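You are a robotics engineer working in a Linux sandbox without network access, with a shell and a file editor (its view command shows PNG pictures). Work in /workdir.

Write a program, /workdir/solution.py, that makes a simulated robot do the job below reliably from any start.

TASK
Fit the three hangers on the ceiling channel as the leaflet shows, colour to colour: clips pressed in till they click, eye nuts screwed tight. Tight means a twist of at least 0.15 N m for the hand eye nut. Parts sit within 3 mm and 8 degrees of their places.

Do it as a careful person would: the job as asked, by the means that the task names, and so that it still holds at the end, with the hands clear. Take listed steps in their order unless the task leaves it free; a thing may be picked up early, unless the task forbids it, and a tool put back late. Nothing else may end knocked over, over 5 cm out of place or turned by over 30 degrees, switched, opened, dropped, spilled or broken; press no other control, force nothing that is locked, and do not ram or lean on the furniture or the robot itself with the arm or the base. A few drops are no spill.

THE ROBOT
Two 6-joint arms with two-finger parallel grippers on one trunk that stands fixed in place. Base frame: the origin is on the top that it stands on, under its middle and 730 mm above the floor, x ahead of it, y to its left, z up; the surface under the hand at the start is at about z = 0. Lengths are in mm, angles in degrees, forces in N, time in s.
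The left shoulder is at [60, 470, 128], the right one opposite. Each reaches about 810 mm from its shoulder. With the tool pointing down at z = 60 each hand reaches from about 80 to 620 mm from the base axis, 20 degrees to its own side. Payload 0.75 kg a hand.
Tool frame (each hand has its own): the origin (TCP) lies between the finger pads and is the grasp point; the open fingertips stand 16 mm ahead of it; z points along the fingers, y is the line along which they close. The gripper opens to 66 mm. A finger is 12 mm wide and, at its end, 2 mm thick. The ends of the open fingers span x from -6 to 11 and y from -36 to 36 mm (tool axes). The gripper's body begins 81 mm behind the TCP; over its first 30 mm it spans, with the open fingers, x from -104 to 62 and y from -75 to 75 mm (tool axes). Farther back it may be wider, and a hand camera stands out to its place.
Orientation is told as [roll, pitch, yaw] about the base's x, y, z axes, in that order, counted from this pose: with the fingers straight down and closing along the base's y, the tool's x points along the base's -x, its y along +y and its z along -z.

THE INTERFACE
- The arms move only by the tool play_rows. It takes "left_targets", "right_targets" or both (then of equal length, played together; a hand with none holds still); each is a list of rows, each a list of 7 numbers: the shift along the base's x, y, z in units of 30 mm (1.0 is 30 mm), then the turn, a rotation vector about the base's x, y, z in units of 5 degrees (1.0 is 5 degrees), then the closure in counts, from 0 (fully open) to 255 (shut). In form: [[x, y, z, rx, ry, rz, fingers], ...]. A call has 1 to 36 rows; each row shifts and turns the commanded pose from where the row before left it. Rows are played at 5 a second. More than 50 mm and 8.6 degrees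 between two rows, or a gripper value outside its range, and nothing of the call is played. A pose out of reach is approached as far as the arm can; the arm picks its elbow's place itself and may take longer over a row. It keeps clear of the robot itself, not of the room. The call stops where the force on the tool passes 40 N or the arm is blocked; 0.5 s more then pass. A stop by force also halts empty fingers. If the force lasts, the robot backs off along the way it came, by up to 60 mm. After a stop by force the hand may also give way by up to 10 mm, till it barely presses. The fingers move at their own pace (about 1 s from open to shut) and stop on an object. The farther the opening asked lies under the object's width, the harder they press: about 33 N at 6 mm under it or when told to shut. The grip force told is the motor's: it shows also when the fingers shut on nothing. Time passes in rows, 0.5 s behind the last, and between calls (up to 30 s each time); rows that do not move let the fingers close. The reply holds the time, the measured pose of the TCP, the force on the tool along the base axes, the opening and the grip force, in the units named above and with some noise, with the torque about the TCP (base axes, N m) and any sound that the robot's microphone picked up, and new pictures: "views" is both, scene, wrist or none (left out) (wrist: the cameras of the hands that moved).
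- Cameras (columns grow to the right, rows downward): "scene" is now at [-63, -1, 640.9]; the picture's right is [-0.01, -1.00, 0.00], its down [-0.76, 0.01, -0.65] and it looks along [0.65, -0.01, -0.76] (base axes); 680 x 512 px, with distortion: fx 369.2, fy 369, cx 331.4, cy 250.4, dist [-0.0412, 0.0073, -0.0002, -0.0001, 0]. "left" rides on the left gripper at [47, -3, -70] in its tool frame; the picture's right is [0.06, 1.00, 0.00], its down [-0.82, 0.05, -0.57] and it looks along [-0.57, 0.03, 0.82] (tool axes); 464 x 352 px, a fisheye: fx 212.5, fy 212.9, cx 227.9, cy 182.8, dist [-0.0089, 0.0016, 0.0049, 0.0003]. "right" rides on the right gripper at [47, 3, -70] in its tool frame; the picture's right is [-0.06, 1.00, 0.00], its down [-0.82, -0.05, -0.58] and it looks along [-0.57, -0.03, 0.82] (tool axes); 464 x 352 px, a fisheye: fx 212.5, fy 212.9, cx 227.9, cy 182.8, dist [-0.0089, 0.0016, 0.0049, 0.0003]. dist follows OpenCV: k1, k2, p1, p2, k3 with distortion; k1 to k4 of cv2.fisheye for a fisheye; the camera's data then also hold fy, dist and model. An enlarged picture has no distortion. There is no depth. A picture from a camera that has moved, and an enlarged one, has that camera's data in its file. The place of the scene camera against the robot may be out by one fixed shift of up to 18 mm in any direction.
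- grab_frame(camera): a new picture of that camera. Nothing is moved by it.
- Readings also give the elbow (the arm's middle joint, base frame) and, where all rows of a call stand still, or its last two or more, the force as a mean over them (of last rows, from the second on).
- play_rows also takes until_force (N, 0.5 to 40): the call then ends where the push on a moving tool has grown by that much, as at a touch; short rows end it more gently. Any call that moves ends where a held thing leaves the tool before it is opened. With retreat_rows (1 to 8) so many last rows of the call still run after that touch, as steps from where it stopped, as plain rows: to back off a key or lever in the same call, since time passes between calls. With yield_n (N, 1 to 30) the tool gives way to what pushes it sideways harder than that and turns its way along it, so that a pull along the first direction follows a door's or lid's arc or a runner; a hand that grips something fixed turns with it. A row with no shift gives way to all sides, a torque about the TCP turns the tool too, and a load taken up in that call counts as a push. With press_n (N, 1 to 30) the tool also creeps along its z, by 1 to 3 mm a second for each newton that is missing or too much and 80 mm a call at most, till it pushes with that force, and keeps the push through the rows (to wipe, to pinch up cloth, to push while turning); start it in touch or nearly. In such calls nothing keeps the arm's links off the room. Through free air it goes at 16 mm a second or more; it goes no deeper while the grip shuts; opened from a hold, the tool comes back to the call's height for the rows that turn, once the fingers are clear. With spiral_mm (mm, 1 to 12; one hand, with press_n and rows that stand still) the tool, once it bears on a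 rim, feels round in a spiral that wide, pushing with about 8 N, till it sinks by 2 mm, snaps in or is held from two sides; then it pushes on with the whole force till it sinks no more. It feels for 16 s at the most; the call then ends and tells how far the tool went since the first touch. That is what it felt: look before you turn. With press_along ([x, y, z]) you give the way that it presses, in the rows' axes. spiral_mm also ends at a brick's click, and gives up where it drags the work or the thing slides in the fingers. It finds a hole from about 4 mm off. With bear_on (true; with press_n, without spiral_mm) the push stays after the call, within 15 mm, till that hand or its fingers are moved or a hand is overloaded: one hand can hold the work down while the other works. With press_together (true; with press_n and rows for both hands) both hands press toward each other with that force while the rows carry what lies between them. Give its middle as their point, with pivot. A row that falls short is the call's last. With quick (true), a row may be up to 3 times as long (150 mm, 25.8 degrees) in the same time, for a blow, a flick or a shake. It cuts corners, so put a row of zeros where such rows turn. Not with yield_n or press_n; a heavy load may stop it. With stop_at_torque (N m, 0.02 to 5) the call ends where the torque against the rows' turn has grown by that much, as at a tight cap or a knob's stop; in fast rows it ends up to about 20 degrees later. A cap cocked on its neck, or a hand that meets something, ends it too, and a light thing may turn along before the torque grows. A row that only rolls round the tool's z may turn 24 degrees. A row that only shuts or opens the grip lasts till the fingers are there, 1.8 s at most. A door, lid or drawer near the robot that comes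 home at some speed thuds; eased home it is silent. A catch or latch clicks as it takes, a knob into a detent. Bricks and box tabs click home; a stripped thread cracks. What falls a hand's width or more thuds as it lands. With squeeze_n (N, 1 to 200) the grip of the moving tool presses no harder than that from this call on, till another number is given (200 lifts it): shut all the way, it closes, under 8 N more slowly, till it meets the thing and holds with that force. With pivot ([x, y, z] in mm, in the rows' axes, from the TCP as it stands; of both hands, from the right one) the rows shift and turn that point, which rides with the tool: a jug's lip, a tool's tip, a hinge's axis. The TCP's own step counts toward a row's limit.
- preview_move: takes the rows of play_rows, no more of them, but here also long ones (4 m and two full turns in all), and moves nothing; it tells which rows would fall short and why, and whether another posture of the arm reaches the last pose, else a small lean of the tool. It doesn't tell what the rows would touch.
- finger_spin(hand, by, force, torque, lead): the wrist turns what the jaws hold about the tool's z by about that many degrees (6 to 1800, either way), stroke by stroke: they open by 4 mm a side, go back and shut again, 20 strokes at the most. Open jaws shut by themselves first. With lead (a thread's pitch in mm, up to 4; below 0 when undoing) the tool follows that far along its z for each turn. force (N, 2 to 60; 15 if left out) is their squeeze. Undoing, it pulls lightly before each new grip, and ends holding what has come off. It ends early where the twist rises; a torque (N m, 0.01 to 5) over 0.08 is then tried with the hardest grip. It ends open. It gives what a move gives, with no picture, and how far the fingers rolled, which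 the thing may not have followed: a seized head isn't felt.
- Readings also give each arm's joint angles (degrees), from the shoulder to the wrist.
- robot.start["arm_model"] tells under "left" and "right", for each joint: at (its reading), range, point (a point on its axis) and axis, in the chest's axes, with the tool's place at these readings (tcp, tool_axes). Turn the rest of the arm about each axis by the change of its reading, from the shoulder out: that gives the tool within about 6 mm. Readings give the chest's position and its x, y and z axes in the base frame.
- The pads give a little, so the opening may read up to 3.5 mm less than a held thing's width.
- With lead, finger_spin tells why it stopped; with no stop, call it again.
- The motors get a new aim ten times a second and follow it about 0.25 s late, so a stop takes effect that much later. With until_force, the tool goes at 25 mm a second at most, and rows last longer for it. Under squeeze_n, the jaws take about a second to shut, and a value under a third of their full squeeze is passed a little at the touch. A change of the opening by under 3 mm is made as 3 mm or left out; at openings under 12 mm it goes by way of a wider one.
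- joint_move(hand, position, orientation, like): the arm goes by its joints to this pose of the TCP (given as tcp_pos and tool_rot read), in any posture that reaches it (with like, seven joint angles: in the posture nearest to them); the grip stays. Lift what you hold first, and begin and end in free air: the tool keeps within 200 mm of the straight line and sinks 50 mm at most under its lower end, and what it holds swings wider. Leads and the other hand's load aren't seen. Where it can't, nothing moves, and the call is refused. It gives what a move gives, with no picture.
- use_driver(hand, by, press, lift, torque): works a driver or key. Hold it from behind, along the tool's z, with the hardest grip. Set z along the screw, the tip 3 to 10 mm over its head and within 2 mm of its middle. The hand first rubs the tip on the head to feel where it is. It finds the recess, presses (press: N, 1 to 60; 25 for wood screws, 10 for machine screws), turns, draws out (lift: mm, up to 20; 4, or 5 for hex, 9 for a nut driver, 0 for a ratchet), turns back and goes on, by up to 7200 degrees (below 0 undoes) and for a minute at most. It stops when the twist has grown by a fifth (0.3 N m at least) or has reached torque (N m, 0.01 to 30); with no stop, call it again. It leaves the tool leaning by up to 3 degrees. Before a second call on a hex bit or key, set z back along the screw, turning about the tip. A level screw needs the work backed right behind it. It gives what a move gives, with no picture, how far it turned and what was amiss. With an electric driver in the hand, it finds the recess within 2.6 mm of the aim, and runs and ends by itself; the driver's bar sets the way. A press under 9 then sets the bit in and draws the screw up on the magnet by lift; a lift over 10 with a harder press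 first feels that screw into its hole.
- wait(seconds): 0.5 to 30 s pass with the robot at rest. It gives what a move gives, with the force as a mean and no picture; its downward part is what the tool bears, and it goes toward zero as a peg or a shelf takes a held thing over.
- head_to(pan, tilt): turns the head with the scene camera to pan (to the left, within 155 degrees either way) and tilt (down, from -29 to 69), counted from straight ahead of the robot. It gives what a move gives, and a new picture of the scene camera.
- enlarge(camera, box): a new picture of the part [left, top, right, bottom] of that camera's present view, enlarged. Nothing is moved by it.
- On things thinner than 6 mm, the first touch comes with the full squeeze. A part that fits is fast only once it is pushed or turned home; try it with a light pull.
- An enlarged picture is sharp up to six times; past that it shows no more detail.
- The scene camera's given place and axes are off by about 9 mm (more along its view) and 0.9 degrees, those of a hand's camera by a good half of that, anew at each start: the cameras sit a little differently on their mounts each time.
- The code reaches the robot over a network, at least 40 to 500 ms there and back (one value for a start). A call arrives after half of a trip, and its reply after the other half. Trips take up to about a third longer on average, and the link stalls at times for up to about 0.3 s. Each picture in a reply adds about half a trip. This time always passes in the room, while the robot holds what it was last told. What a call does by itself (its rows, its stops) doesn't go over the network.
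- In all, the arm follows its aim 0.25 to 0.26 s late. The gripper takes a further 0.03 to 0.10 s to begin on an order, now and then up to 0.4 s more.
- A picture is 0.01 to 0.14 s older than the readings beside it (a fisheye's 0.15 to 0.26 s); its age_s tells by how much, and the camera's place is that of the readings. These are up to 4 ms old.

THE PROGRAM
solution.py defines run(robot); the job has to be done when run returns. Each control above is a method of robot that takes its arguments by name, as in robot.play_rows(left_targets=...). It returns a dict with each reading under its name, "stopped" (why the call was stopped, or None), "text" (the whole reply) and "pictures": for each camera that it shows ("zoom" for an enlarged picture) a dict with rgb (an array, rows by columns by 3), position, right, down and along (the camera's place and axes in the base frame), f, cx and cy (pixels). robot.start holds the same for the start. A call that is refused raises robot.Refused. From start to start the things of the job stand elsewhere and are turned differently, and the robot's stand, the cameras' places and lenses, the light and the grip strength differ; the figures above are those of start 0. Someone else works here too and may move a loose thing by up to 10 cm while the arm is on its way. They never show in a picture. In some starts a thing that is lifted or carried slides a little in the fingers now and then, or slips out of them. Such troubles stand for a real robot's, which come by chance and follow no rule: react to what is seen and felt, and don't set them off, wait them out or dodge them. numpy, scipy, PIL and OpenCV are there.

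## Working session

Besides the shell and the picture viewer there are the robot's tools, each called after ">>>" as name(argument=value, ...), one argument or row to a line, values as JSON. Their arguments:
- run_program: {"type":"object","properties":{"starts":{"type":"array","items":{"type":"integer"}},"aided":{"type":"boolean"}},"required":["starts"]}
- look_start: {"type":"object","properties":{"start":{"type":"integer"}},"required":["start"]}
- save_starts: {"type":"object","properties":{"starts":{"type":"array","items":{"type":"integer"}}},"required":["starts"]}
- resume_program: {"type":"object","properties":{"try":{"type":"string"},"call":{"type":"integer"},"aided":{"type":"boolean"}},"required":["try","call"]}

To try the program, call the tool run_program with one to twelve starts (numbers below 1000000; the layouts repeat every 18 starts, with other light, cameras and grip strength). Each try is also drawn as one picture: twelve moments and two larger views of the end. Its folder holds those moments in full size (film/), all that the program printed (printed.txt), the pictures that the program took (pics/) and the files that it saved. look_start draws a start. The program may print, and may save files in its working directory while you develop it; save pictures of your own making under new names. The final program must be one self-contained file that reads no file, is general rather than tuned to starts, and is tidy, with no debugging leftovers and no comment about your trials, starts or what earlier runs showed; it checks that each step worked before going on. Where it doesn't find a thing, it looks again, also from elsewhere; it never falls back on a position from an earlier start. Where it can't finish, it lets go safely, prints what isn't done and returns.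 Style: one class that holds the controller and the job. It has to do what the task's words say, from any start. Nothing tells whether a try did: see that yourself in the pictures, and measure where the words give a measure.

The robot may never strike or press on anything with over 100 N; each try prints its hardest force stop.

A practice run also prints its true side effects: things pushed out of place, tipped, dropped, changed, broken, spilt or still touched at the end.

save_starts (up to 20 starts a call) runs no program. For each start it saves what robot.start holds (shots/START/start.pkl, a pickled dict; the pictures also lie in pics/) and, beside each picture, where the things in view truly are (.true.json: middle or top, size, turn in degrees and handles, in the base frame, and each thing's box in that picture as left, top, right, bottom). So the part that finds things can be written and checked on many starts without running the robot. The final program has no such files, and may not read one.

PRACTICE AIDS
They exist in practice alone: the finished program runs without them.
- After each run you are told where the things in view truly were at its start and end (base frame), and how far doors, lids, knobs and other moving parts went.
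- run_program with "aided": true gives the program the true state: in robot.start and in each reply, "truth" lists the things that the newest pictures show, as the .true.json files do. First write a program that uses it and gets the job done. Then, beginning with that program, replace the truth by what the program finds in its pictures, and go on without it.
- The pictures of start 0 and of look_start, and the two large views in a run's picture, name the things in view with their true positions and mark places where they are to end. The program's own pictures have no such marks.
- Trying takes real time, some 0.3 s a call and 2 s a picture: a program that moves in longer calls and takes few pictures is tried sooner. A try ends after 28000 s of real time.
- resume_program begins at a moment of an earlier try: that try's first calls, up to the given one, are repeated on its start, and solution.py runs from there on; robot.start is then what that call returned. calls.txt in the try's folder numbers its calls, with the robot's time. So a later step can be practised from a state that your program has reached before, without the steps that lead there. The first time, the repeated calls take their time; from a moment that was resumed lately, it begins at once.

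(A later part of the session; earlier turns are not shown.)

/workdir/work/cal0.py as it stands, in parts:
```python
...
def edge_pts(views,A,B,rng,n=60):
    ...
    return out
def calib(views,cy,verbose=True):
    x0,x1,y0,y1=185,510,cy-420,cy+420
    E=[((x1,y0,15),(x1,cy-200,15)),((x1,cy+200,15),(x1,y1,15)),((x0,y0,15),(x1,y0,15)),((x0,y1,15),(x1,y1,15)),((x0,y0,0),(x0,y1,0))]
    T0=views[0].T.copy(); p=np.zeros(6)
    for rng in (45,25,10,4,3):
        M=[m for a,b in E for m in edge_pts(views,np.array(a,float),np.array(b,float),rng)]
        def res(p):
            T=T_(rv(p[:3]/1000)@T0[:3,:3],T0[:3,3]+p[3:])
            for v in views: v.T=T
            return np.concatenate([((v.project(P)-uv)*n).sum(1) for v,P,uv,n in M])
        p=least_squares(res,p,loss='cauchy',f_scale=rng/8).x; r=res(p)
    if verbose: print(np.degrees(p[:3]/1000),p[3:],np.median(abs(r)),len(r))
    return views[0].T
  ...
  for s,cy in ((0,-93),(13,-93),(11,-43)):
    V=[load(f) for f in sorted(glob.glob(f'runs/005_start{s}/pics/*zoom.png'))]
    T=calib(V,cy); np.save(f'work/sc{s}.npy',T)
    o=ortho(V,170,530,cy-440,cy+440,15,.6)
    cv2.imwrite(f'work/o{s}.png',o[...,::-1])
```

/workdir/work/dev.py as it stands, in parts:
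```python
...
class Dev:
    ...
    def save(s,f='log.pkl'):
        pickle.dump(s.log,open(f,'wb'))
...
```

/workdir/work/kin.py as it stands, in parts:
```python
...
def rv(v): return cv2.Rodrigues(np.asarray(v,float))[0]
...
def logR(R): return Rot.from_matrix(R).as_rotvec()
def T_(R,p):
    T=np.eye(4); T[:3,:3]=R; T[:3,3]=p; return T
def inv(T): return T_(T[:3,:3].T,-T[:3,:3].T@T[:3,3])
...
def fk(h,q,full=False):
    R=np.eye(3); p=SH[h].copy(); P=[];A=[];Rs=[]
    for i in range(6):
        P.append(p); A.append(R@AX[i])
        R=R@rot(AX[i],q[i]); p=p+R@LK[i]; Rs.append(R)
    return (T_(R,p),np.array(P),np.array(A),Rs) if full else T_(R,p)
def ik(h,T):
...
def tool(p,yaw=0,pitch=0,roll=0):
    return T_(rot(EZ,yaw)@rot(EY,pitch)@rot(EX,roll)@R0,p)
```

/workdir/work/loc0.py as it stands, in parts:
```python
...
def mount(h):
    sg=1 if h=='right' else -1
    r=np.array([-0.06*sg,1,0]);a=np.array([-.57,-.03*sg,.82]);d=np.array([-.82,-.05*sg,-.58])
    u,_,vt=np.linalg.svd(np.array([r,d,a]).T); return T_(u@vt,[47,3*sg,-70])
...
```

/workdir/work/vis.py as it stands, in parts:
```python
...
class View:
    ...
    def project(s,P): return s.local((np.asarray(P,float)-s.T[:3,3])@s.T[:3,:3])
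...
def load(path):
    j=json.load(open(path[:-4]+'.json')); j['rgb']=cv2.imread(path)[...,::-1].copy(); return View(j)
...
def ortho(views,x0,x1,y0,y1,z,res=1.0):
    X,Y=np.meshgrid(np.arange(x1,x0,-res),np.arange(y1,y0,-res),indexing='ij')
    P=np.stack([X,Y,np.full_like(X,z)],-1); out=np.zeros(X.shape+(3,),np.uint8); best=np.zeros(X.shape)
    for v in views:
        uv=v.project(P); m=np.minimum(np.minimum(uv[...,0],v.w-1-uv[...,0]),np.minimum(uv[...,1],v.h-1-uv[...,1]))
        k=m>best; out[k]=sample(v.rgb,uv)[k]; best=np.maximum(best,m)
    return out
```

```bash
cd /workdir; sed -i 's/for rng in (45,25,10,4,3):/for rng in (12,8,6,4,3):/; s/T0=views\[0\].T.copy(); p=np.zeros(6)/T0=views[0].T.copy(); p=np.zeros(6)\n    T0=init(views,cy)/' work/cal0.py
python3 - <<'EOF'
s=open('/workdir/work/cal0.py').read()
s=s.replace("def calib(",'''def init(views,cy):
    o=ortho(views,130,570,cy-480,cy+480,15,1.).astype(np.float32)+2
    yel=cv2.GaussianBlur(np.log(o[...,1]/o[...,0])*2+np.log(o[...,1]/o[...,2])+.5*np.log(o[...,1]),(0,0),2)
    gy=cv2.Sobel(yel,-1,0,1); gx=cv2.Sobel(yel,-1,1,0)
    def line(g,c,lo,hi,sg):
        t=np.arange(lo,hi); best=max((np.clip(sg*g[np.clip((a+(b-a)*(t-lo)/(hi-lo)).round().astype(int),0,g.shape[0]-1),t],-.3,.3).sum(),a,b) for a in range(c-45,c+45) for b in range(a-20,a+20))
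        return best[1],best[2],lo,hi
    L=[line(gy,60,80,880,-1),line(gy,391,80,880,1),line(gx.T,60,70,370,-1),line(gx.T,900,70,370,1)]
    H=[np.cross([a,lo,1],[b,hi,1]) for a,b,lo,hi in L[:2]]+[np.cross([lo,a,1],[hi,b,1]) for a,b,lo,hi in L[2:]]
    Q=[];W=[]
    for i,x,z in ((0,510,15),(1,185,0)):
        for j,y in ((2,cy+420),(3,cy-420)):
            c=np.cross(H[i],H[j]); c=c/c[2]; Q.append([570-c[0],cy+480-c[1],15]); W.append([x,y,z])
    v=views[0]; uv=v.project(Q); T0=v.T.copy()
    def res(p):
        v.T=T_(rv(p[:3]/1000)@T0[:3,:3],T0[:3,3]+p[3:]); return np.r_[(v.project(W)-uv).ravel(),p/10]
    res(least_squares(res,np.zeros(6)).x); T=v.T
    for v in views: v.T=T
    return T
def calib(''')
open('/workdir/work/cal0.py','w').write(s)
EOF
python3 work/cal0.py; python3 work/loc0.py 13 -93 | tail -12; python3 work/loc0.py 11 -43 | tail -12
cat > work/kfit.py <<'EOF'
import sys,pickle; sys.path.insert(0,'/workdir/work')
from vis import *
from loc0 import mount
from scipy.optimize import least_squares
np.set_printoptions(precision=2,suppress=True,linewidth=200)
MASS=[(1,[0,0,200],.8),(2,[0,0,100],.33),(3,[0,0,80],.41),(4,[0,0,60],.12),(5,[-15,0,-20],.7)]
def grav(h,q):
    T,P,A,Rs=fk(h,q,True); t=np.zeros(6)
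    for k,c,m in MASS:
        x=P[k]+Rs[k]@np.array(c,float)
        for i in range(k+1): t[i]+=A[i]@np.cross(x-P[i],[0,0,-9.81*m])/1000
    return t
for s in (0,13,11):
  D=pickle.load(open(f'work/loc{s}.pkl','rb'))
  for h in ('right','left'):
    d=[x for x in D if x[0]==h]; M=mount(h)
    Q=np.array([ik(h,x[2]@inv(M)) for x in d]); G=np.array([grav(h,q) for q in Q]); dQ=np.sign(np.diff(Q,axis=0,prepend=Q[:1]))
    ok=[i for i,x in enumerate(d) if x[4][1]>x[4][0]*.6 and x[4][0]>40 and i<37]
    def res(p,idx,use):
        out=[]
        for i in idx:
            q=Q[i]+p[:6]+use[0]*p[12:18]*G[i]+use[1]*p[18:24]*dQ[i]+use[2]*p[27:33]*np.tanh(G[i]/.03)
            T=fk(h,q)@M@T_(rv(np.radians(p[6:9])),p[9:12]); T[:3,3]+=p[24:27]*use[3]
            a=d[i][3]@inv(M); b=T@inv(M)
            out.append(np.r_[a[:3,3]-b[:3,3],np.degrees(logR(a[:3,:3]@b[:3,:3].T))*3])
        return np.array(out)
    print('==',s,h,len(ok),'raw',np.sqrt((res(np.zeros(33),ok,(0,0,0,0))**2).mean(0))/[1,1,1,3,3,3])
    for use in ((0,0,0,0),(1,0,0,0),(1,1,1,0),(1,1,1,1)):
        p=least_squares(lambda p:np.r_[res(p,ok,use).ravel(),p*.1],np.zeros(33),loss='soft_l1').x
        print(use,'rms',np.sqrt((res(p,ok,use)**2).mean(0))/[1,1,1,3,3,3])
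        if use==(1,1,1,1):print('  off',p[:6],'mount',p[6:12],'\n  comp',p[12:18],'dir',p[18:24],'gs',p[27:33],'base',p[24:27])
    if h=='right' and s==0:
        for i in range(36,len(d)): print(Q[i]-Q[36],res(p,[i],use)[0]/[1,1,1,3,3,3])
EOF
python3 work/kfit.py
```

```text
[0.12 1.59 0.03] [10.63 -0.79 22.47] 0.08135331230039068 340
[ 0.22 -0.43  0.17] [-16.53  -3.19   6.89] 0.24187120305091817 379
[-0.2   0.18 -0.11] [-11.03   3.51  12.6 ] 0.2635017814800359 335
/131_left.png (224, np.int64(131)) [0.8  0.87] [0.27 0.33 0.19 0.46 0.32 0.33] [-10.35  11.19  -3.68] [-2.54  0.45  3.52] 0.5
/136_left.png (175, np.int64(104)) [0.89 0.76] [0.43 0.41 0.27 0.67 0.55 0.37] [-5.   -5.96 -7.04] [-1.34  1.39  2.75] 0.4
/144_left.png (162, np.int64(85)) [0.97 0.78] [0.43 0.59 0.29 0.71 0.53 0.29] [-8.57  8.87 -8.08] [-2.08  1.79  3.57] 0.4
/147_left.png (188, np.int64(86)) [1.19 0.94] [0.49 0.65 0.35 0.82 0.86 0.56] [-19.74   5.58  -7.06] [-1.02  0.88  2.88] 0.4
/149_left.png (13, np.int64(6)) [1.02 0.64] [6.55 3.83 1.88 3.96 7.84 2.45] [-20.97 -57.    24.79] [11.39 -4.59 -0.42] 0.5
/151_left.png None
/161_left.png (162, np.int64(97)) [0.79 0.89] [0.45 0.56 0.28 0.6  0.55 0.8 ] [-15.04   3.63  -7.56] [-2.3   1.52  3.55] 0.5
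/163_left.png (88, np.int64(48)) [0.93 0.74] [0.89 0.9  0.56 0.74 0.93 0.57] [-16.3   -0.97  -7.61] [-1.68  1.86  4.12] 0.4
/164_left.png (190, np.int64(108)) [0.81 0.94] [0.49 0.44 0.16 0.45 0.48 0.31] [-2.01 -9.38 -9.42] [-1.18  1.41  3.77] 0.5
/168_left.png (278, np.int64(147)) [0.96 0.92] [0.42 0.45 0.18 0.6  0.56 0.28] [-13.3    6.05 -15.06] [-3.59 -0.01  3.44] 0.5
/173_left.png (188, np.int64(95)) [0.99 0.81] [0.69 0.45 0.31 0.56 0.69 0.45] [ -5.39  -4.33 -10.27] [-1.63  0.8   3.58] 0.5
/175_left.png (175, np.int64(91)) [0.94 0.71] [0.44 0.5  0.24 0.64 0.65 0.45] [-1.04  2.29 -9.04] [-2.15  2.91  3.01] 0.5
070_right.png (136, np.int64(74)) [0.92 0.76] [0.59 1.21 0.28 1.6  1.16 0.69] [ -5.14 -13.94  11.36] [ 2.89  2.72 -3.38] 0.6
076_right.png (125, np.int64(69)) [0.95 0.73] [0.68 0.66 0.41 0.79 0.7  0.62] [-14.13  -7.5    6.51] [ 1.66  2.96 -4.19] 0.4
077_right.png (120, np.int64(71)) [0.83 0.73] [0.63 0.53 0.36 0.6  0.73 0.46] [-14.15  -7.69   6.3 ] [ 1.69  2.93 -4.21] 0.4
088_right.png (123, np.int64(73)) [0.83 0.74] [0.58 0.51 0.33 0.58 0.68 0.5 ] [-14.38  -8.32   6.34] [ 1.65  2.95 -4.08] 0.4
095_right.png (109, np.int64(64)) [0.9  0.74] [0.65 0.61 0.36 0.61 0.74 0.58] [-14.78  -8.57   6.61] [ 1.78  2.89 -4.03] 0.4
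099_right.png (113, np.int64(66)) [0.88 0.75] [0.66 0.7  0.41 0.74 0.72 0.62] [-14.45  -8.73   6.25] [ 1.79  3.   -4.1 ] 0.4
113_right.png (110, np.int64(63)) [0.86 0.77] [0.76 0.65 0.35 0.59 0.79 0.66] [-14.84  -9.16   7.24] [ 2.    3.01 -3.89] 0.4
114_right.png (118, np.int64(70)) [0.8  0.72] [0.63 0.56 0.35 0.63 0.63 0.53] [-14.41  -8.55   6.62] [ 1.76  2.96 -4.08] 0.4
118_right.png (121, np.int64(69)) [0.84 0.73] [0.63 0.56 0.34 0.6  0.63 0.5 ] [-14.16  -8.7    6.64] [ 1.69  2.99 -4.12] 0.4
/132_left.png (89, np.int64(49)) [0.86 0.82] [0.6  0.54 0.33 0.56 0.58 0.41] [-13.81 -10.13  -2.07] [-0.21 -1.63  3.54] 0.4
/171_left.png (212, np.int64(109)) [0.96 0.81] [0.45 0.35 0.26 0.46 0.54 0.29] [-6.68 -9.33 -5.43] [-0.11 -0.6   2.96] 0.5
/174_left.png (236, np.int64(120)) [0.98 0.78] [0.57 0.43 0.22 0.62 0.78 0.49] [-7.6   4.8  -4.28] [-2.59  0.36  2.11] 0.6
== 0 right 37 raw [2.65 2.64 6.11 1.14 1.71 2.53]
(0, 0, 0, 0) rms [0.51 0.78 0.52 0.12 0.16 0.07]
(1, 0, 0, 0) rms [0.47 0.79 0.37 0.13 0.15 0.07]
(1, 1, 1, 0) rms [0.46 0.76 0.35 0.11 0.15 0.07]
(1, 1, 1, 1) rms [0.26 0.28 0.34 0.1  0.14 0.06]
  off [ 0.62  0.13 -0.21 -1.88 -0.41 -1.51] mount [-0.65 -0.1  -0.01 -1.87  1.83 -6.51] 
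  comp [ 0.   -0.01  0.03 -0.23 -0.45  0.  ] dir [-0.01  0.02 -0.01 -0.03 -0.02 -0.01] gs [-0.    0.13 -0.21 -0.02  0.05  0.04] base [-3.38  0.46 -1.24]
[0. 0. 0. 0. 0. 0.] [-0.31 -0.52  0.31  0.31 -0.04  0.1 ]
[-0.    0.25 -0.02 -0.    0.03 -0.02] [-0.33 -0.42 -0.04  0.2  -0.16 -0.06]
[-0.01  0.38 -0.01 -0.01  0.24 -0.01] [-0.13  0.09 -0.16 -0.17  0.03 -0.03]
[-0.38  0.65 -0.17 -0.    0.29 -0.37] [-0.32  0.34  1.05 -0.22  0.32 -0.02]
[-0.39  0.65 -0.18 -0.    0.28 -0.38] [-0.24 -0.86 -0.85  0.39 -0.41  0.2 ]
[-0.39  0.66 -0.19 -0.    0.28 -0.22] [-0.23 -0.7  -0.09  0.37 -0.1   0.12]
[-0.21  0.64  0.06 -0.01  0.07  0.  ] [ 1.   -0.07  0.76  0.36 -0.07  0.09]
[ 0.13  0.6   0.21 -0.02  0.04  0.35] [-0.03 -0.06 -0.55  0.19 -0.01  0.09]
[ 0.46  0.59  0.54 -0.01 -0.04  0.63] [-0.07 -0.23 -0.66  0.28  0.02  0.04]
[ 0.64  0.57  0.91 -0.03 -0.21  0.81] [-0.05 -0.01 -0.43  0.17  0.05  0.09]
[ 0.65  0.54  0.93 -0.04 -0.21  0.81] [-0.18  0.01 -0.46 -0.01  0.08  0.04]
[ 0.64  0.52  0.94 -0.04 -0.12  0.81] [-0.18 -0.58 -0.34  0.35  0.05  0.05]
[ 0.58  0.55  0.85 -0.02 -0.03  0.57] [-0.32 -0.17 -0.4   0.23  0.02 -0.03]
[ 0.59  0.56  0.22 -0.03  0.16  0.57] [-0.33 -0.73 -0.1   0.33  0.02  0.11]
[ 0.59  0.71 -0.25 -0.04  0.32  0.59] [-0.1  -0.36 -0.24  0.12 -0.05  0.06]
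[ 0.61  1.02 -0.73 -0.04  0.45  0.6 ] [-0.18 -0.24  0.17  0.1   0.02 -0.  ]
[ 0.6   1.04 -0.75 -0.04  0.44  0.6 ] [ 0.15 -0.11  0.15  0.19  0.07  0.03]
[ 0.6   1.05 -0.71 -0.04  0.3   0.6 ] [ 0.14 -0.35 -0.16  0.18 -0.02  0.05]
[ 0.47  0.98 -0.04 -0.05  0.1   0.48] [-0.68  0.98 -0.17  0.06 -0.09  0.02]
[ 0.32  0.87  0.51 -0.05 -0.04  0.33] [-0.   -0.63 -0.67  0.43  0.09  0.11]
[ 0.17  0.46  1.13 -0.05 -0.28  0.18] [ 0.47 -0.57 -0.27  0.37  0.23  0.09]
[-0.04  0.02  1.78 -0.06 -0.52 -0.03] [ 0.07  0.12 -0.72  0.12  0.01  0.05]
[-0.05  0.01  1.78 -0.07 -0.47 -0.03] [ 0.03 -0.16 -0.38  0.14  0.03  0.  ]
[-0.04  0.01  1.5  -0.07 -0.28 -0.01] [-0.02 -0.85 -0.15  0.37  0.07  0.1 ]
[-0.05  0.02  0.8  -0.05  0.08 -0.02] [-0.51 -0.36 -0.33  0.36 -0.06  0.09]
[-0.04  0.01  0.56 -0.06  0.36 -0.02] [-0.1  -0.34 -0.23  0.25  0.14  0.09]
[-0.03  0.03  0.42 -0.06  0.74 -0.01] [ 0.11 -0.25 -0.08  0.13  0.1   0.05]
[-0.04  0.03  0.18 -0.06  1.11 -0.01] [-0.5  -0.04 -0.76  0.17 -0.05  0.1 ]
[-0.03  0.02  0.13 -0.06  1.11 -0.  ] [-0.3  -0.1  -0.57  0.26 -0.09  0.06]
[-0.03  0.02  0.13 -0.07  0.43 -0.01] [-0.03 -0.66 -0.49  0.31  0.03  0.17]
[-0.02  0.04  0.13 -0.07  0.11  0.  ] [ 0.32 -0.52  0.32  0.47  0.18  0.15]
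[ 0.01  0.05  0.28 -0.07 -0.26  0.02] [-0.23 -0.35 -0.3   0.33 -0.08  0.  ]
[ 0.    0.2   0.46 -0.07 -0.69  0.1 ] [-0.36 -0.05 -0.09  0.1   0.02 -0.05]
[ 0.01  0.44  0.65 -0.08 -1.11  0.13] [-0.35 -0.27  0.16  0.38 -0.16 -0.02]
[-0.01  0.48  0.68 -0.07 -0.85  0.1 ] [-0.15  0.64  0.14 -0.09  0.1   0.04]
[ 0.    0.45  0.73 -0.06 -0.35  0.11] [-0.5  -0.06 -0.4   0.22  0.03 -0.01]
[ 0.01  0.5   0.54 -0.06  0.07  0.13] [-0.62 -1.04  0.06  0.54 -0.04  0.13]
[ 0.03  0.48  0.55 -0.07  0.08 -0.99] [-0.43 -0.37 -0.42  0.16 -0.01 -0.02]
[ 0.03  0.49  0.55 -0.07  0.03 -2.57] [ 0.13 -0.59  0.18  0.46  0.1   0.05]
[ 0.02  0.48  0.48 -0.09  0.09 -3.98] [ 0.08 -0.55 -0.36  0.31  0.1   0.03]
[ 0.04  0.48  0.45 -0.08  0.08 -3.09] [ 0.12  0.29  1.03 -0.16  0.36  0.01]
[ 0.01  0.46  0.44 -0.08  0.1  -1.53] [-0.47 -0.06 -0.35  0.06  0.01  0.19]
[ 0.02  0.51  0.4  -0.08  0.09 -0.21] [-0.81 -0.21  0.    0.31 -0.06  0.07]
[ 0.03  0.46  0.45 -0.07  0.07  1.35] [-0.34 -0.32 -0.36  0.32  0.04  0.06]
[ 0.03  0.49  0.39 -0.07  0.08  2.99] [ 0.07 -0.33  0.11  0.16  0.08  0.25]
[ 0.04  0.5   0.41 -0.04  0.06  4.51] [-0.17 -0.49  0.26  0.42  0.06  0.06]
[ 0.04  0.46  0.41 -0.07  0.1   3.31] [ 0.09 -0.49 -0.14  0.3   0.19  0.06]
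[ 0.03  0.48  0.4  -0.08  0.06  2.13] [-0.23  0.21  0.25  0.07  0.04  0.02]
[ 0.05  0.44  0.44 -0.09  0.05  0.4 ] [-0.05  0.29 -0.51 -0.05 -0.   -0.03]
== 0 left 35 raw [2.93 1.94 4.21 0.49 0.53 2.91]
(0, 0, 0, 0) rms [0.49 0.75 0.81 0.15 0.14 0.07]
(1, 0, 0, 0) rms [0.44 0.67 0.44 0.17 0.13 0.07]
(1, 1, 1, 0) rms [0.41 0.61 0.44 0.18 0.13 0.06]
(1, 1, 1, 1) rms [0.3  0.33 0.47 0.11 0.08 0.06]
  off [ 0.18  0.07 -0.36 -0.16  0.04 -2.07] mount [-0.39  0.48 -0.5  -1.64 -0.98  4.42] 
  comp [-0.    0.02  0.07 -0.16 -0.25  0.01] dir [ 0.02  0.01  0.02  0.    0.   -0.02] gs [-0.    0.07 -0.36 -0.01 -0.    0.34] base [-3.45  0.65 -0.77]
== 13 right 25 raw [7.89 3.72 3.07 0.48 0.9  0.39]
(0, 0, 0, 0) rms [1.83 2.04 2.5  0.62 0.51 0.39]
(1, 0, 0, 0) rms [1.87 1.98 2.23 0.58 0.52 0.39]
(1, 1, 1, 0) rms [1.8  1.92 2.16 0.58 0.51 0.38]
(1, 1, 1, 1) rms [1.5  1.45 2.19 0.59 0.43 0.36]
  off [-0.12  0.18 -3.27  0.09  0.81  0.44] mount [-0.73  0.6  -0.47  1.43  1.57  5.07] 
  comp [-0.   -0.09  1.63 -1.15 -3.36  0.03] dir [ 0.05  0.08 -0.08 -0.02 -0.03  0.03] gs [ 0.    0.18 -3.27  0.18  0.28  1.31] base [-7.15  0.35 -3.1 ]
== 13 left 24 raw [14.32  7.18  8.48  1.97  1.33  3.57]
(0, 0, 0, 0) rms [1.84 3.3  2.67 0.63 0.58 0.3 ]
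(1, 0, 0, 0) rms [1.77 3.05 2.22 0.62 0.58 0.32]
(1, 1, 1, 0) rms [1.79 2.76 2.18 0.67 0.54 0.32]
(1, 1, 1, 1) rms [1.5  0.93 2.25 0.58 0.42 0.29]
  off [ 1.1   0.    0.46 -2.09  0.41 -0.69] mount [-0.42  0.86 -1.22  1.06  0.6  10.99] 
  comp [-0.   -0.04 -0.6  -1.9   0.41  0.03] dir [ 0.07 -0.04 -0.18 -0.01 -0.1  -0.09] gs [-0.    0.    0.46  0.03 -0.05  1.16] base [-14.22   3.12  -9.68]
== 11 right 27 raw [13.02  8.07  7.08  2.57  3.28  3.76]
(0, 0, 0, 0) rms [3.87 2.17 2.87 0.65 0.69 0.45]
(1, 0, 0, 0) rms [3.83 2.13 2.73 0.56 0.71 0.44]
(1, 1, 1, 0) rms [3.2  1.93 2.71 0.56 0.72 0.47]
(1, 1, 1, 1) rms [2.39 1.6  2.69 0.6  0.72 0.44]
  off [-1.32 -0.05 -1.78  4.09  0.8  -0.91] mount [-0.46 -0.88  2.14 -3.93 -5.96 -8.62] 
  comp [ 0.   -0.02  0.95 -1.25 -0.54  0.01] dir [ 0.1   0.05  0.03  0.    0.21 -0.01] gs [ 0.   -0.05 -1.79  0.13 -0.09  0.4 ] base [-3.74 -5.55 -1.76]
== 11 left 31 raw [12.43  6.99  4.09  1.61  1.16  2.92]
(0, 0, 0, 0) rms [2.72 3.08 2.84 0.71 0.8  0.29]
(1, 0, 0, 0) rms [2.67 3.11 2.33 0.73 0.74 0.28]
(1, 1, 1, 0) rms [2.62 2.81 2.31 0.76 0.72 0.29]
(1, 1, 1, 1) rms [1.81 0.95 2.35 0.63 0.56 0.27]
  off [ 0.48  0.34 -0.55 -0.14 -0.94 -1.11] mount [ 0.85  0.99 -0.86  0.22  5.48  4.27] 
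  comp [-0.   -0.04  0.04 -2.18  0.2   0.03] dir [ 0.1   0.02  0.    0.03  0.01 -0.04] gs [-0.    0.34 -0.55  0.05 -0.08  0.88] base [-17.11   0.25  -4.42]
```

```bash
cd /workdir; python3 - <<'EOF'
import json,glob,sys
sys.path.insert(0,'work')
S=set()
for f in glob.glob('shots/*/pics/*.true.json'):
    for t in json.load(open(f))['things']:
        if 'size' in t: S.add((t['name'],tuple(t['size'])))
print(S)
from cal0 import *
for s,cy in ((0,-93),(13,-93),(11,-43)):
    V=[load(f) for f in sorted(glob.glob(f'runs/005_start{s}/pics/*zoom.png'))]
    T=np.load(f'work/sc{s}.npy')
    print(s,T[:3,3]-V[0].told[:3,3],np.degrees(logR(T[:3,:3]@V[0].told[:3,:3].T)))
    for v in V: v.T=T
    x0,x1,y0,y1=185,510,cy-420,cy+420
    E=[((x1,y0,15),(x1,cy-200,15)),((x1,cy+200,15),(x1,y1,15)),((x0,y0,15),(x1,y0,15)),((x0,y1,15),(x1,y1,15)),((x0,y0,0),(x0,y1,0))]
    for a,b in E:
        r=np.concatenate([((v.project(P)-uv)*n).sum(1) for v,P,uv,n in edge_pts(V,np.array(a,float),np.array(b,float),12)])
        print('  ',a,b,np.array([np.median(x) for x in np.array_split(r,6)]))
    o=ortho(V,170,530,cy-440,cy+440,15,.7)
    for x in (185,510): cv2.line(o,(0,int((530-x)/.7)),(2000,int((530-x)/.7)),(0,255,255),1)
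    for y in (20,860): cv2.line(o,(int(y/.7),0),(int(y/.7),2000),(0,255,255),1)
    cv2.imwrite(f'work/o{s}.png',o[...,::-1])
cv2.imwrite('work/a.png',np.vstack([cv2.imread(f'work/o{s}.png') for s in (0,13)]))
EOF
```

```text
{('hanger clip', (40.0, 39.0, 58.0)), ('hanger leaflet', (420.0, 193.0, 265.0)), ('hand eye nut', (31.0, 24.0, 80.0)), ('ceiling channel', (360.0, 45.0, 18.0)), ('hanger kit board', (840.0, 325.0, 27.0)), ('rubber damper', (30.0, 29.0, 26.0))}
0 [ 2.5  -6.94 -4.46] [ 0.29 -0.14 -1.02]
   (510, -513, 15) (510, -293, 15) [ 0.08  0.09 -0.02  0.06  0.01 -0.01]
   (510, 107, 15) (510, 327, 15) [-0.14 -4.84  0.04  0.01  0.01  0.03]
   (185, -513, 15) (510, -513, 15) [ 0.18  0.07  0.   -0.09 -0.15 -0.26]
   (185, 327, 15) (510, 327, 15) [ 0.36  0.05 -0.11 -0.13 -0.15  0.17]
   (185, -513, 0) (185, 327, 0) [-0.15 -5.13 -0.02 -0.03 -0.03 -0.04]
13 [-32.02 -13.2   -8.53] [ 0.15 -2.15  0.4 ]
   (510, -513, 15) (510, -293, 15) [ 0.45  0.14  0.34 -0.18 -0.16 -0.13]
   (510, 107, 15) (510, 327, 15) [-0.3   0.04  0.08  0.07  0.11 -0.21]
   (185, -513, 15) (510, -513, 15) [-1.92  4.26  1.99  1.62 -0.14 -1.98]
   (185, 327, 15) (510, 327, 15) [-0.13  6.26  2.96  3.67  1.87 -0.21]
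   (185, -513, 0) (185, 327, 0) [-0.09 -0.04  0.01 -0.03  0.02  0.09]
11 [-13.17   3.88 -16.78] [-0.11 -2.31  0.31]
   (510, -463, 15) (510, -243, 15) [ 0.07  0.23 -0.09 -0.1  -0.78 -0.02]
   (510, 157, 15) (510, 377, 15) [-0.26 -7.57  6.1   0.05  0.08  0.12]
   (185, -463, 15) (510, -463, 15) [ 0.98 -0.81 -2.55 -3.9  -5.79 -6.07]
   (185, 377, 15) (510, 377, 15) [ 0.68  1.85  1.46 -4.08 -1.91 -0.13]
   (185, -463, 0) (185, 377, 0) [-0.01  0.01 -0.03 -0.13 -0.01  0.08]
```

View /workdir/work/a.png

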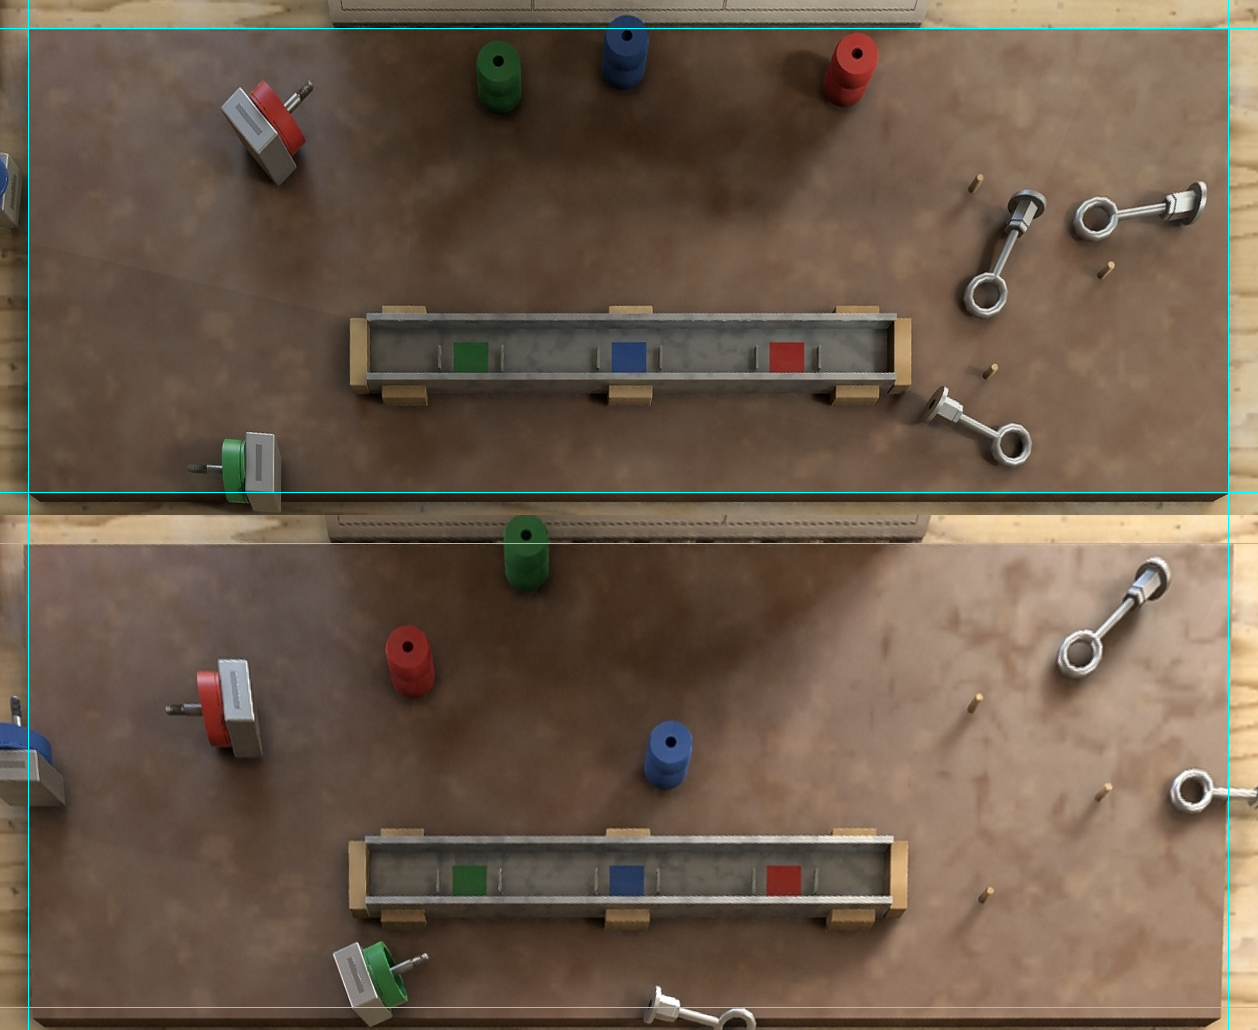

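```bash
mkdir -p /workdir/src; cd /workdir/src; cat > a_geom.py <<'EOF'
"""Fits three acoustic hangers (clip, rubber damper, eye nut) on a ceiling channel."""
from types import SimpleNamespace as Record

import cv2
import numpy as np
from scipy.optimize import least_squares
from scipy.spatial.transform import Rotation

# Lengths are in mm and angles in degrees. A pose is a 4 x 4 matrix in the base frame.
EX, EY, EZ = np.eye(3)
DOWN = np.diag([-1.0, 1.0, -1.0])
HANDS = ("right", "left")


# ---------------------------------------------------------------- poses

def turn(axis, angle=1.0):
    return cv2.Rodrigues(np.radians(np.asarray(axis, float) * angle))[0]


def turn_vector(matrix):
    return np.degrees(Rotation.from_matrix(matrix).as_rotvec())


def pose(rotation=np.eye(3), position=(0, 0, 0)):
    result = np.eye(4)
    result[:3, :3], result[:3, 3] = rotation, position
    return result


def inverse(a):
    return pose(a[:3, :3].T, -a[:3, :3].T @ a[:3, 3])


def carry(a, points):
    return np.asarray(points, float) @ a[:3, :3].T + a[:3, 3]


def shifted(a, shift):
    return pose(a[:3, :3], a[:3, 3] + shift)


def nudged(a, step):
    """The pose shifted by step[:3] and turned about its own origin by step[3:]."""
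    return pose(turn(step[3:]) @ a[:3, :3], a[:3, 3] + step[:3])


def gap(a, b):
    """The step that nudges a to b."""
    return np.r_[b[:3, 3] - a[:3, 3], turn_vector(b[:3, :3] @ a[:3, :3].T)]


def norm(v):
    return np.linalg.norm(v, axis=-1)


def unit(v):
    return v / (norm(v)[..., None] + 1e-12)


def angle_between(a, b):
    return np.degrees(np.arccos(np.clip(unit(a) @ unit(b), -1, 1)))


def swing(a, b):
    """The shortest rotation that takes direction a to direction b."""
    return turn(unit(np.cross(a, b)), angle_between(a, b))


def heading(v):
    return np.degrees(np.arctan2(v[1], v[0]))


def wrap(angle, period=360.0):
    return (angle + period / 2) % period - period / 2


def pointing_down(position, yaw=0.0):
    return pose(turn(EZ, yaw) @ DOWN, position)


# ---------------------------------------------------------------- the arms

SHOULDER = {"left": np.array([60.0, 470.0, 128.0]), "right": np.array([60.0, -470.0, 128.0])}
AXES = np.array([EZ, EY, EY, EZ, EY, EZ])
LINKS = np.array([[0, 0, 0], [59.55, 0, 300], [0, 0, 200], [0, 0, 100], [0, 0, 104.7], [0, 0, 95]], float)
JOINT_LOW = np.array([-170, -100, 20, -165, 12, -168])
JOINT_HIGH = np.array([170, 66, 172, 165, 121, 168])
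LINK_MASSES = ((1, (0, 0, 200), 0.8), (2, (0, 0, 100), 0.33), (3, (0, 0, 80), 0.41),
               (4, (0, 0, 60), 0.12), (5, (-15, 0, -20), 0.7))


def link_poses(hand, joints):
    """The poses of the six links and of the tool."""
    rotation, position, poses = np.eye(3), SHOULDER[hand], []
    for axis, link, angle in zip(AXES, LINKS, joints):
        rotation = rotation @ turn(axis, angle)
        poses.append(pose(rotation, position))
        position = position + rotation @ link
    return poses + [pose(rotation, position)]


def forward(hand, joints):
    return link_poses(hand, joints)[-1]


def backward(hand, tool):
    """The joint angles for a tool pose (elbow up, wrist bent forward), or None out of reach."""
    wrist = tool[:3, 3] - (LINKS[4, 2] + LINKS[5, 2]) * tool[:3, 2] - SHOULDER[hand]
    upper, lower = norm(LINKS[1]), LINKS[2, 2] + LINKS[3, 2]
    crook = np.arctan2(LINKS[1, 0], LINKS[1, 2])
    cosine = (wrist @ wrist - upper ** 2 - lower ** 2) / (2 * upper * lower)
    if abs(cosine) > 1:
        return None
    bend = np.arccos(cosine)
    lift = np.arctan2(norm(wrist[:2]), wrist[2]) - np.arctan2(lower * np.sin(bend), upper + lower * cosine)
    arm = np.degrees([np.arctan2(wrist[1], wrist[0]), lift - crook, bend + crook])
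    m = (turn(EZ, arm[0]) @ turn(EY, arm[1] + arm[2])).T @ tool[:3, :3]
    return np.r_[arm, np.degrees([np.arctan2(m[1, 2], m[0, 2]), np.arccos(np.clip(m[2, 2], -1, 1)),
                                  np.arctan2(m[2, 1], -m[2, 0])])]


def gravity_torques(hand, joints):
    links, torques = link_poses(hand, joints), np.zeros(6)
    for link, centre, mass in LINK_MASSES:
        at = carry(links[link], centre)
        for i in range(link + 1):
            arm, axis = at - links[i][:3, 3], links[i][:3, :3] @ AXES[i]
            torques[i] += (axis[1] * arm[0] - axis[0] * arm[1]) * mass * 9.81e-3
    return torques


# ---------------------------------------------------------------- pictures

def make_view(picture):
    u, _, vt = np.linalg.svd(np.array([picture["right"], picture["down"], picture["along"]]).T)
    told = pose(u @ vt, picture["position"])
    rgb = np.ascontiguousarray(picture["rgb"])
    return Record(rgb=rgb, told=told, pose=told, size=np.array(rgb.shape[1::-1]), model=picture.get("model"),
                  focal=np.array([picture["f"], picture.get("fy", picture["f"])]),
                  centre=np.array([picture["cx"], picture["cy"]]), dist=picture.get("dist"),
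                  smooth=cv2.GaussianBlur(rgb.astype(np.float32), (0, 0), 0.9), hidden=None)


def project(view, points):
    local = (np.asarray(points, float) - view.pose[:3, 3]) @ view.pose[:3, :3]
    flat, depth, k = local[..., :2], local[..., 2:], view.dist
    if view.model == "fisheye":
        radius = norm(flat)[..., None] + 1e-9
        angle = np.arctan2(radius, depth)
        flat = flat / radius * angle * np.polyval([k[3], k[2], k[1], k[0], 1], angle ** 2)
    else:
        flat = flat / np.maximum(depth, 1e-3)
        if view.model:
            flat = flat * np.polyval([k[1], k[0], 1], norm(flat)[..., None] ** 2)
    return flat * view.focal + view.centre


def on_plane(view, pixels, height):
    """Where the rays through pixels of an enlarged picture meet a level plane."""
    flat = (np.asarray(pixels, float) - view.centre) / view.focal
    rays = np.concatenate([flat, np.ones_like(flat[..., :1])], -1) @ view.pose[:3, :3].T
    return view.pose[:3, 3] + rays * (height - view.pose[2, 3]) / rays[..., 2:]


def border_distance(view, pixels):
    return np.minimum(pixels, view.size - 1 - pixels).min(-1)


def sample(image, pixels):
    pixels = np.clip(pixels, -1e4, 1e4).astype(np.float32)
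    if pixels.ndim == 2:
        return sample(image, pixels[None])[0]
    return cv2.remap(image, pixels[..., 0], pixels[..., 1], cv2.INTER_LINEAR, borderMode=cv2.BORDER_REPLICATE)


def grid(xs, ys, height):
    x, y = np.meshgrid(xs, ys, indexing="ij")
    return np.stack([x, y, np.full(x.shape, float(height))], -1)


def mosaic(views, points):
    """The colours that the views show at a grid of points, and which of them they show."""
    colours, best = np.zeros(points.shape[:2] + (3,), np.float32), np.zeros(points.shape[:2])
    for view in views:
        pixels = project(view, points)
        inside = border_distance(view, pixels)
        colours[inside > best] = sample(view.smooth, pixels)[inside > best]
        best = np.maximum(best, inside)
    return colours, best > 1


def blur(image, sigma):
    return cv2.GaussianBlur(image.astype(np.float32), (0, 0), sigma)


def grow(mask, radius):
    disc = cv2.getStructuringElement(cv2.MORPH_ELLIPSE, (2 * radius + 1, 2 * radius + 1))
    return cv2.dilate(mask.astype(np.uint8), disc) > 0


def grain(colours, valid, fine, coarse):
    """The surface's texture, free of its lighting."""
    light = np.log(colours.mean(-1) + 6) * valid
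    fine, coarse = (blur(light, s) / (blur(valid, s) + 1e-4) for s in (fine, coarse))
    return ((fine - coarse) * valid).astype(np.float32)


def peak_offset(before, at, after):
    return np.clip(0.5 * (before - after) / (before - 2 * at + after - 1e-9), -0.5, 0.5)
EOF
cat > /workdir/work/t_board.py <<'EOF'
import sys,glob,json,time; sys.path.insert(0,'/workdir/src')
from a_geom import *
np.set_printoptions(precision=2,suppress=True,linewidth=200)
def load(path):
    j=json.load(open(path[:-4]+'.json')); j['rgb']=cv2.imread(path)[...,::-1].copy(); return make_view(j)
BOARD_HALF=np.array([162.5,420.]); BOARD_TOP=15.
def woodiness(colours):
    r,g,b=np.moveaxis(np.log(colours+4),-1,0)
    return g+0.5*(2*g-r-b)
def find_board(views):
    """Finds the board by its outline and corrects the camera's pose by its known size."""
    cell=3.0
    xs,ys=np.arange(0,750,cell),np.arange(-800,800,cell)
    colours,seen=mosaic(views,grid(xs,ys,BOARD_TOP))
    slope=[np.clip(g,-.03,.03)*~grow(~seen,4) for g in np.gradient(blur(woodiness(colours),2))]
    t=np.linspace(-.95,.95,60); one=np.ones_like(t)
    rim=np.vstack([np.c_[one,t],np.c_[-one,t],np.c_[t,one],np.c_[t,-one]])
    outward=np.trunc(rim); best=(-np.inf,)
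    for yaw in np.arange(-24,24.1,1.5):
        r=turn(EZ,yaw)[:2,:2]
        for scale in (.96,1,1.04):
            at=np.round(rim*BOARD_HALF*scale@r.T/cell).astype(int); low=at.min(0)
            total=0
            for axis in (0,1):
                kernel=np.zeros(at.max(0)-low+1,np.float32); kernel[tuple((at-low).T)]=(outward@r.T)[:,axis]
                total=total+cv2.matchTemplate(slope[axis].astype(np.float32),kernel,cv2.TM_CCORR)
            i,j=np.unravel_index(total.argmax(),total.shape)
            if total[i,j]>best[0]: best=(total[i,j],pose(turn(EZ,yaw),(xs[i-low[0]],ys[j-low[1]],0)))
    board=best[1]
    points=np.c_[rim*BOARD_HALF,np.where(outward[:,0]<0,0,BOARD_TOP)]
    points=carry(board,points); along=np.cross(EZ,np.c_[outward,0*outward[:,0]])@board[:3,:3].T
    start=views[0].pose; step=np.zeros(6)
    def place(step):
        for view in views: view.pose=nudged(start,step)
    for reach in (36,18,8,4,3):
        found=[]
        for view in views:
            px=project(view,points); tangent=unit(project(view,points+along)-px); normal=tangent[:,::-1]*[-1,1]
            use=border_distance(view,px)>reach+4
            if not use.any(): continue
            offsets=np.arange(-reach,reach+.1,.5)
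            line=px[use,None]+normal[use,None]*offsets[:,None]
            profile=sum(sample(view.smooth,line+k*tangent[use,None]) for k in (-4,-2,0,2,4))/5
            wide=woodiness(profile); k=int(max(2,reach//4))
            rise=np.gradient(cv2.blur(wide,(2*k-1,1)),axis=1)*np.gradient(np.exp(wide*0)*profile[...,1],axis=1).clip(0)**(reach<5)
            i=rise[:,1:-1].argmax(1)+1; n=np.arange(len(i))
            at=offsets[i]+.5*peak_offset(rise[n,i-1],rise[n,i],rise[n,i+1])
            found.append((view,points[use],px[use]+normal[use]*at[:,None],normal[use]))
        def misfit(step):
            place(step); return np.concatenate([((project(v,p)-px)*n).sum(1) for v,p,px,n in found])
        step=least_squares(misfit,step,loss='cauchy',f_scale=reach/6,x_scale=[10,10,10,1,1,1]).x
        r=misfit(step)
    return board,best[0],step,np.mean(abs(r)<1),np.median(abs(r))
if __name__=='__main__':
  for s,cy in ((0,-93),(13,-93),(11,-43)):
    V=[load(f) for f in sorted(glob.glob(f'runs/005_start{s}/pics/*zoom.png'))]
    t=time.time(); b,*r=find_board(V); print(s,b[:3,3],heading(b[:3,0]),r,time.time()-t)
    T=pose(position=(347.5,cy,0))@inverse(b)@V[0].pose; print(gap(V[0].told,T)); np.save(f'work/sc{s}.npy',T)
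EOF
cd /workdir; python3 work/t_board.py; for a in "0 -93" "13 -93" "11 -43"; do python3 work/loc0.py $a | tail -2; done; sed -i "s/if h=='right' and s==0:/if False:/" work/kfit.py; python3 work/kfit.py
```

```text
0 [342. -77.   0.] 1.5000000000000002 [np.float32(5.760798), array([-5.17, -3.59, -6.  ,  0.34, -0.23,  0.49]), np.float64(0.7896678966789668), np.float64(0.2885823117869909)] 0.7277178764343262
[ 1.91 -8.63 -6.    0.34 -0.23 -1.01]
13 [339. -86.   0.] 0.0 [np.float32(6.2061763), array([-15.47, -10.22,   6.79,   0.32,  -0.22,   0.45]), np.float64(0.7384105960264901), np.float64(0.1747876763951501)] 0.6673893928527832
[ -6.97 -17.22   6.79   0.32  -0.22   0.45]
11 [321. -50.   0.] 0.0 [np.float32(6.2577276), array([-17.29,  -3.58,  -6.1 ,  -0.02,  -0.7 ,   0.36]), np.float64(0.8973384030418251), np.float64(0.2425667308323582)] 0.6758220195770264
[ 9.21  3.42 -6.1  -0.02 -0.7   0.36]
031_right.png (171, np.int64(137)) [0.37 0.79] [0.18 0.18 0.08 0.18 0.23 0.16] [ 0.21 -3.12  5.74] [-1.05 -1.64  2.73] 0.4
032_right.png (240, np.int64(217)) [0.32 0.83] [0.13 0.1  0.05 0.14 0.14 0.09] [0.12 2.5  4.22] [ 0.26 -1.28  2.33] 0.4
/149_left.png (20, np.int64(9)) [1.29 0.64] [ 9.21  3.77  2.16  4.16 10.63  3.94] [-21.89 -42.14  20.27] [ 7.32 -5.86  0.48] 0.4
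/151_left.png None
032_right.png (262, np.int64(221)) [0.24 0.94] [0.09 0.07 0.03 0.11 0.1  0.07] [  5.47 -12.28   9.38] [ 1.54  3.84 -3.67] 0.4
039_right.png (84, np.int64(49)) [0.81 0.7 ] [1.6  1.94 0.4  2.06 1.63 0.43] [  9.59 -12.46  -1.26] [ 1.41  4.18 -3.22] 0.4
== 0 right 37 raw [2.65 2.27 5.85 1.12 1.73 2.52]
(0, 0, 0, 0) rms [0.44 0.79 0.62 0.1  0.16 0.08]
(1, 0, 0, 0) rms [0.42 0.79 0.39 0.12 0.15 0.07]
(1, 1, 1, 0) rms [0.43 0.76 0.37 0.12 0.14 0.07]
(1, 1, 1, 1) rms [0.29 0.29 0.36 0.09 0.13 0.06]
  off [ 0.63  0.08 -0.23 -1.88 -0.39 -1.48] mount [-0.66 -0.1  -0.03 -1.81  1.98 -6.6 ] 
  comp [ 0.   -0.01  0.05 -0.23 -0.58  0.  ] dir [-0.02  0.02 -0.02 -0.02 -0.01 -0.01] gs [ 0.    0.08 -0.23 -0.    0.06  0.09] base [-3.45 -0.21 -2.05]
== 0 left 35 raw [3.09 2.55 4.37 0.49 0.54 2.92]
(0, 0, 0, 0) rms [0.56 0.7  0.69 0.17 0.16 0.08]
(1, 0, 0, 0) rms [0.49 0.66 0.49 0.19 0.14 0.08]
(1, 1, 1, 0) rms [0.5  0.64 0.48 0.19 0.14 0.07]
(1, 1, 1, 1) rms [0.3  0.33 0.51 0.12 0.09 0.06]
  off [ 0.19  0.09 -0.55 -0.14  0.09 -2.08] mount [-0.4   0.48 -0.5  -1.65 -1.    4.53] 
  comp [ 0.    0.02  0.15 -0.23 -0.27  0.01] dir [ 0.02  0.01  0.02  0.    0.   -0.01] gs [ 0.    0.09 -0.55  0.   -0.    0.42] base [-3.86 -0.59 -1.08]
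== 13 right 37 raw [4.74 4.55 3.38 0.38 0.99 0.29]
(0, 0, 0, 0) rms [0.86 0.55 0.63 0.2  0.17 0.1 ]
(1, 0, 0, 0) rms [0.82 0.57 0.46 0.22 0.14 0.1 ]
(1, 1, 1, 0) rms [0.6  0.57 0.45 0.21 0.13 0.11]
(1, 1, 1, 1) rms [0.32 0.36 0.44 0.15 0.1  0.09]
  off [-0.06  0.07  0.17  0.51  1.21  0.58] mount [-0.37  0.82 -0.64  1.93  1.25  5.83] 
  comp [-0.   -0.03 -0.2  -0.4  -0.03  0.02] dir [ 0.01 -0.03 -0.02 -0.04 -0.05 -0.01] gs [ 0.    0.07  0.17 -0.02 -0.01  0.55] base [ 1.59 -1.99 -2.01]
== 13 left 34 raw [8.15 6.45 9.19 1.69 1.56 3.35]
(0, 0, 0, 0) rms [0.57 0.88 0.71 0.13 0.08 0.12]
(1, 0, 0, 0) rms [0.58 0.81 0.52 0.13 0.1  0.12]
(1, 1, 1, 0) rms [0.53 0.72 0.53 0.13 0.1  0.12]
(1, 1, 1, 1) rms [0.31 0.46 0.44 0.09 0.1  0.11]
  off [ 0.57 -0.06  0.19 -2.25 -0.33 -0.81] mount [-0.31  0.99 -1.23  1.04 -0.85 14.26] 
  comp [ 0.   -0.01 -0.16 -0.04 -0.13  0.  ] dir [-0.   -0.   -0.   -0.03 -0.02 -0.02] gs [-0.   -0.06  0.19 -0.02  0.02  0.12] base [-1.93  2.41 -0.07]
== 11 right 33 raw [8.89 7.13 5.76 2.57 3.76 3.53]
(0, 0, 0, 0) rms [2.66 1.13 1.56 0.29 0.43 0.26]
(1, 0, 0, 0) rms [2.69 1.11 1.63 0.26 0.43 0.26]
(1, 1, 1, 0) rms [2.4  1.11 1.54 0.24 0.4  0.26]
(1, 1, 1, 1) rms [1.23 0.7  1.46 0.15 0.4  0.25]
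  off [-1.32  0.14 -0.21  4.58  0.99 -0.89] mount [-0.26 -0.64  1.89 -3.46 -5.24 -8.31] 
  comp [ 0.   -0.01  0.09 -0.67 -0.61 -0.  ] dir [ 0.01  0.05  0.    0.03  0.01 -0.02] gs [-0.    0.14 -0.21  0.08  0.03 -0.02] base [ 3.84 -4.89 -0.27]
== 11 left 36 raw [6.52 6.09 5.02 1.28 0.96 2.81]
(0, 0, 0, 0) rms [0.78 1.26 1.15 0.17 0.24 0.12]
(1, 0, 0, 0) rms [0.68 1.2  0.51 0.24 0.21 0.12]
(1, 1, 1, 0) rms [0.71 1.14 0.48 0.24 0.21 0.11]
(1, 1, 1, 1) rms [0.32 0.24 0.47 0.11 0.11 0.11]
  off [ 0.21  0.03 -0.36 -0.36 -1.24 -1.23] mount [ 0.69  1.04 -0.82  0.08  3.95  6.58] 
  comp [ 0.    0.01  0.13 -0.45 -0.29  0.01] dir [ 0.01 -0.   -0.   -0.01 -0.01 -0.03] gs [-0.    0.03 -0.36  0.01 -0.02  0.26] base [-7.01  0.67 -1.31]
```

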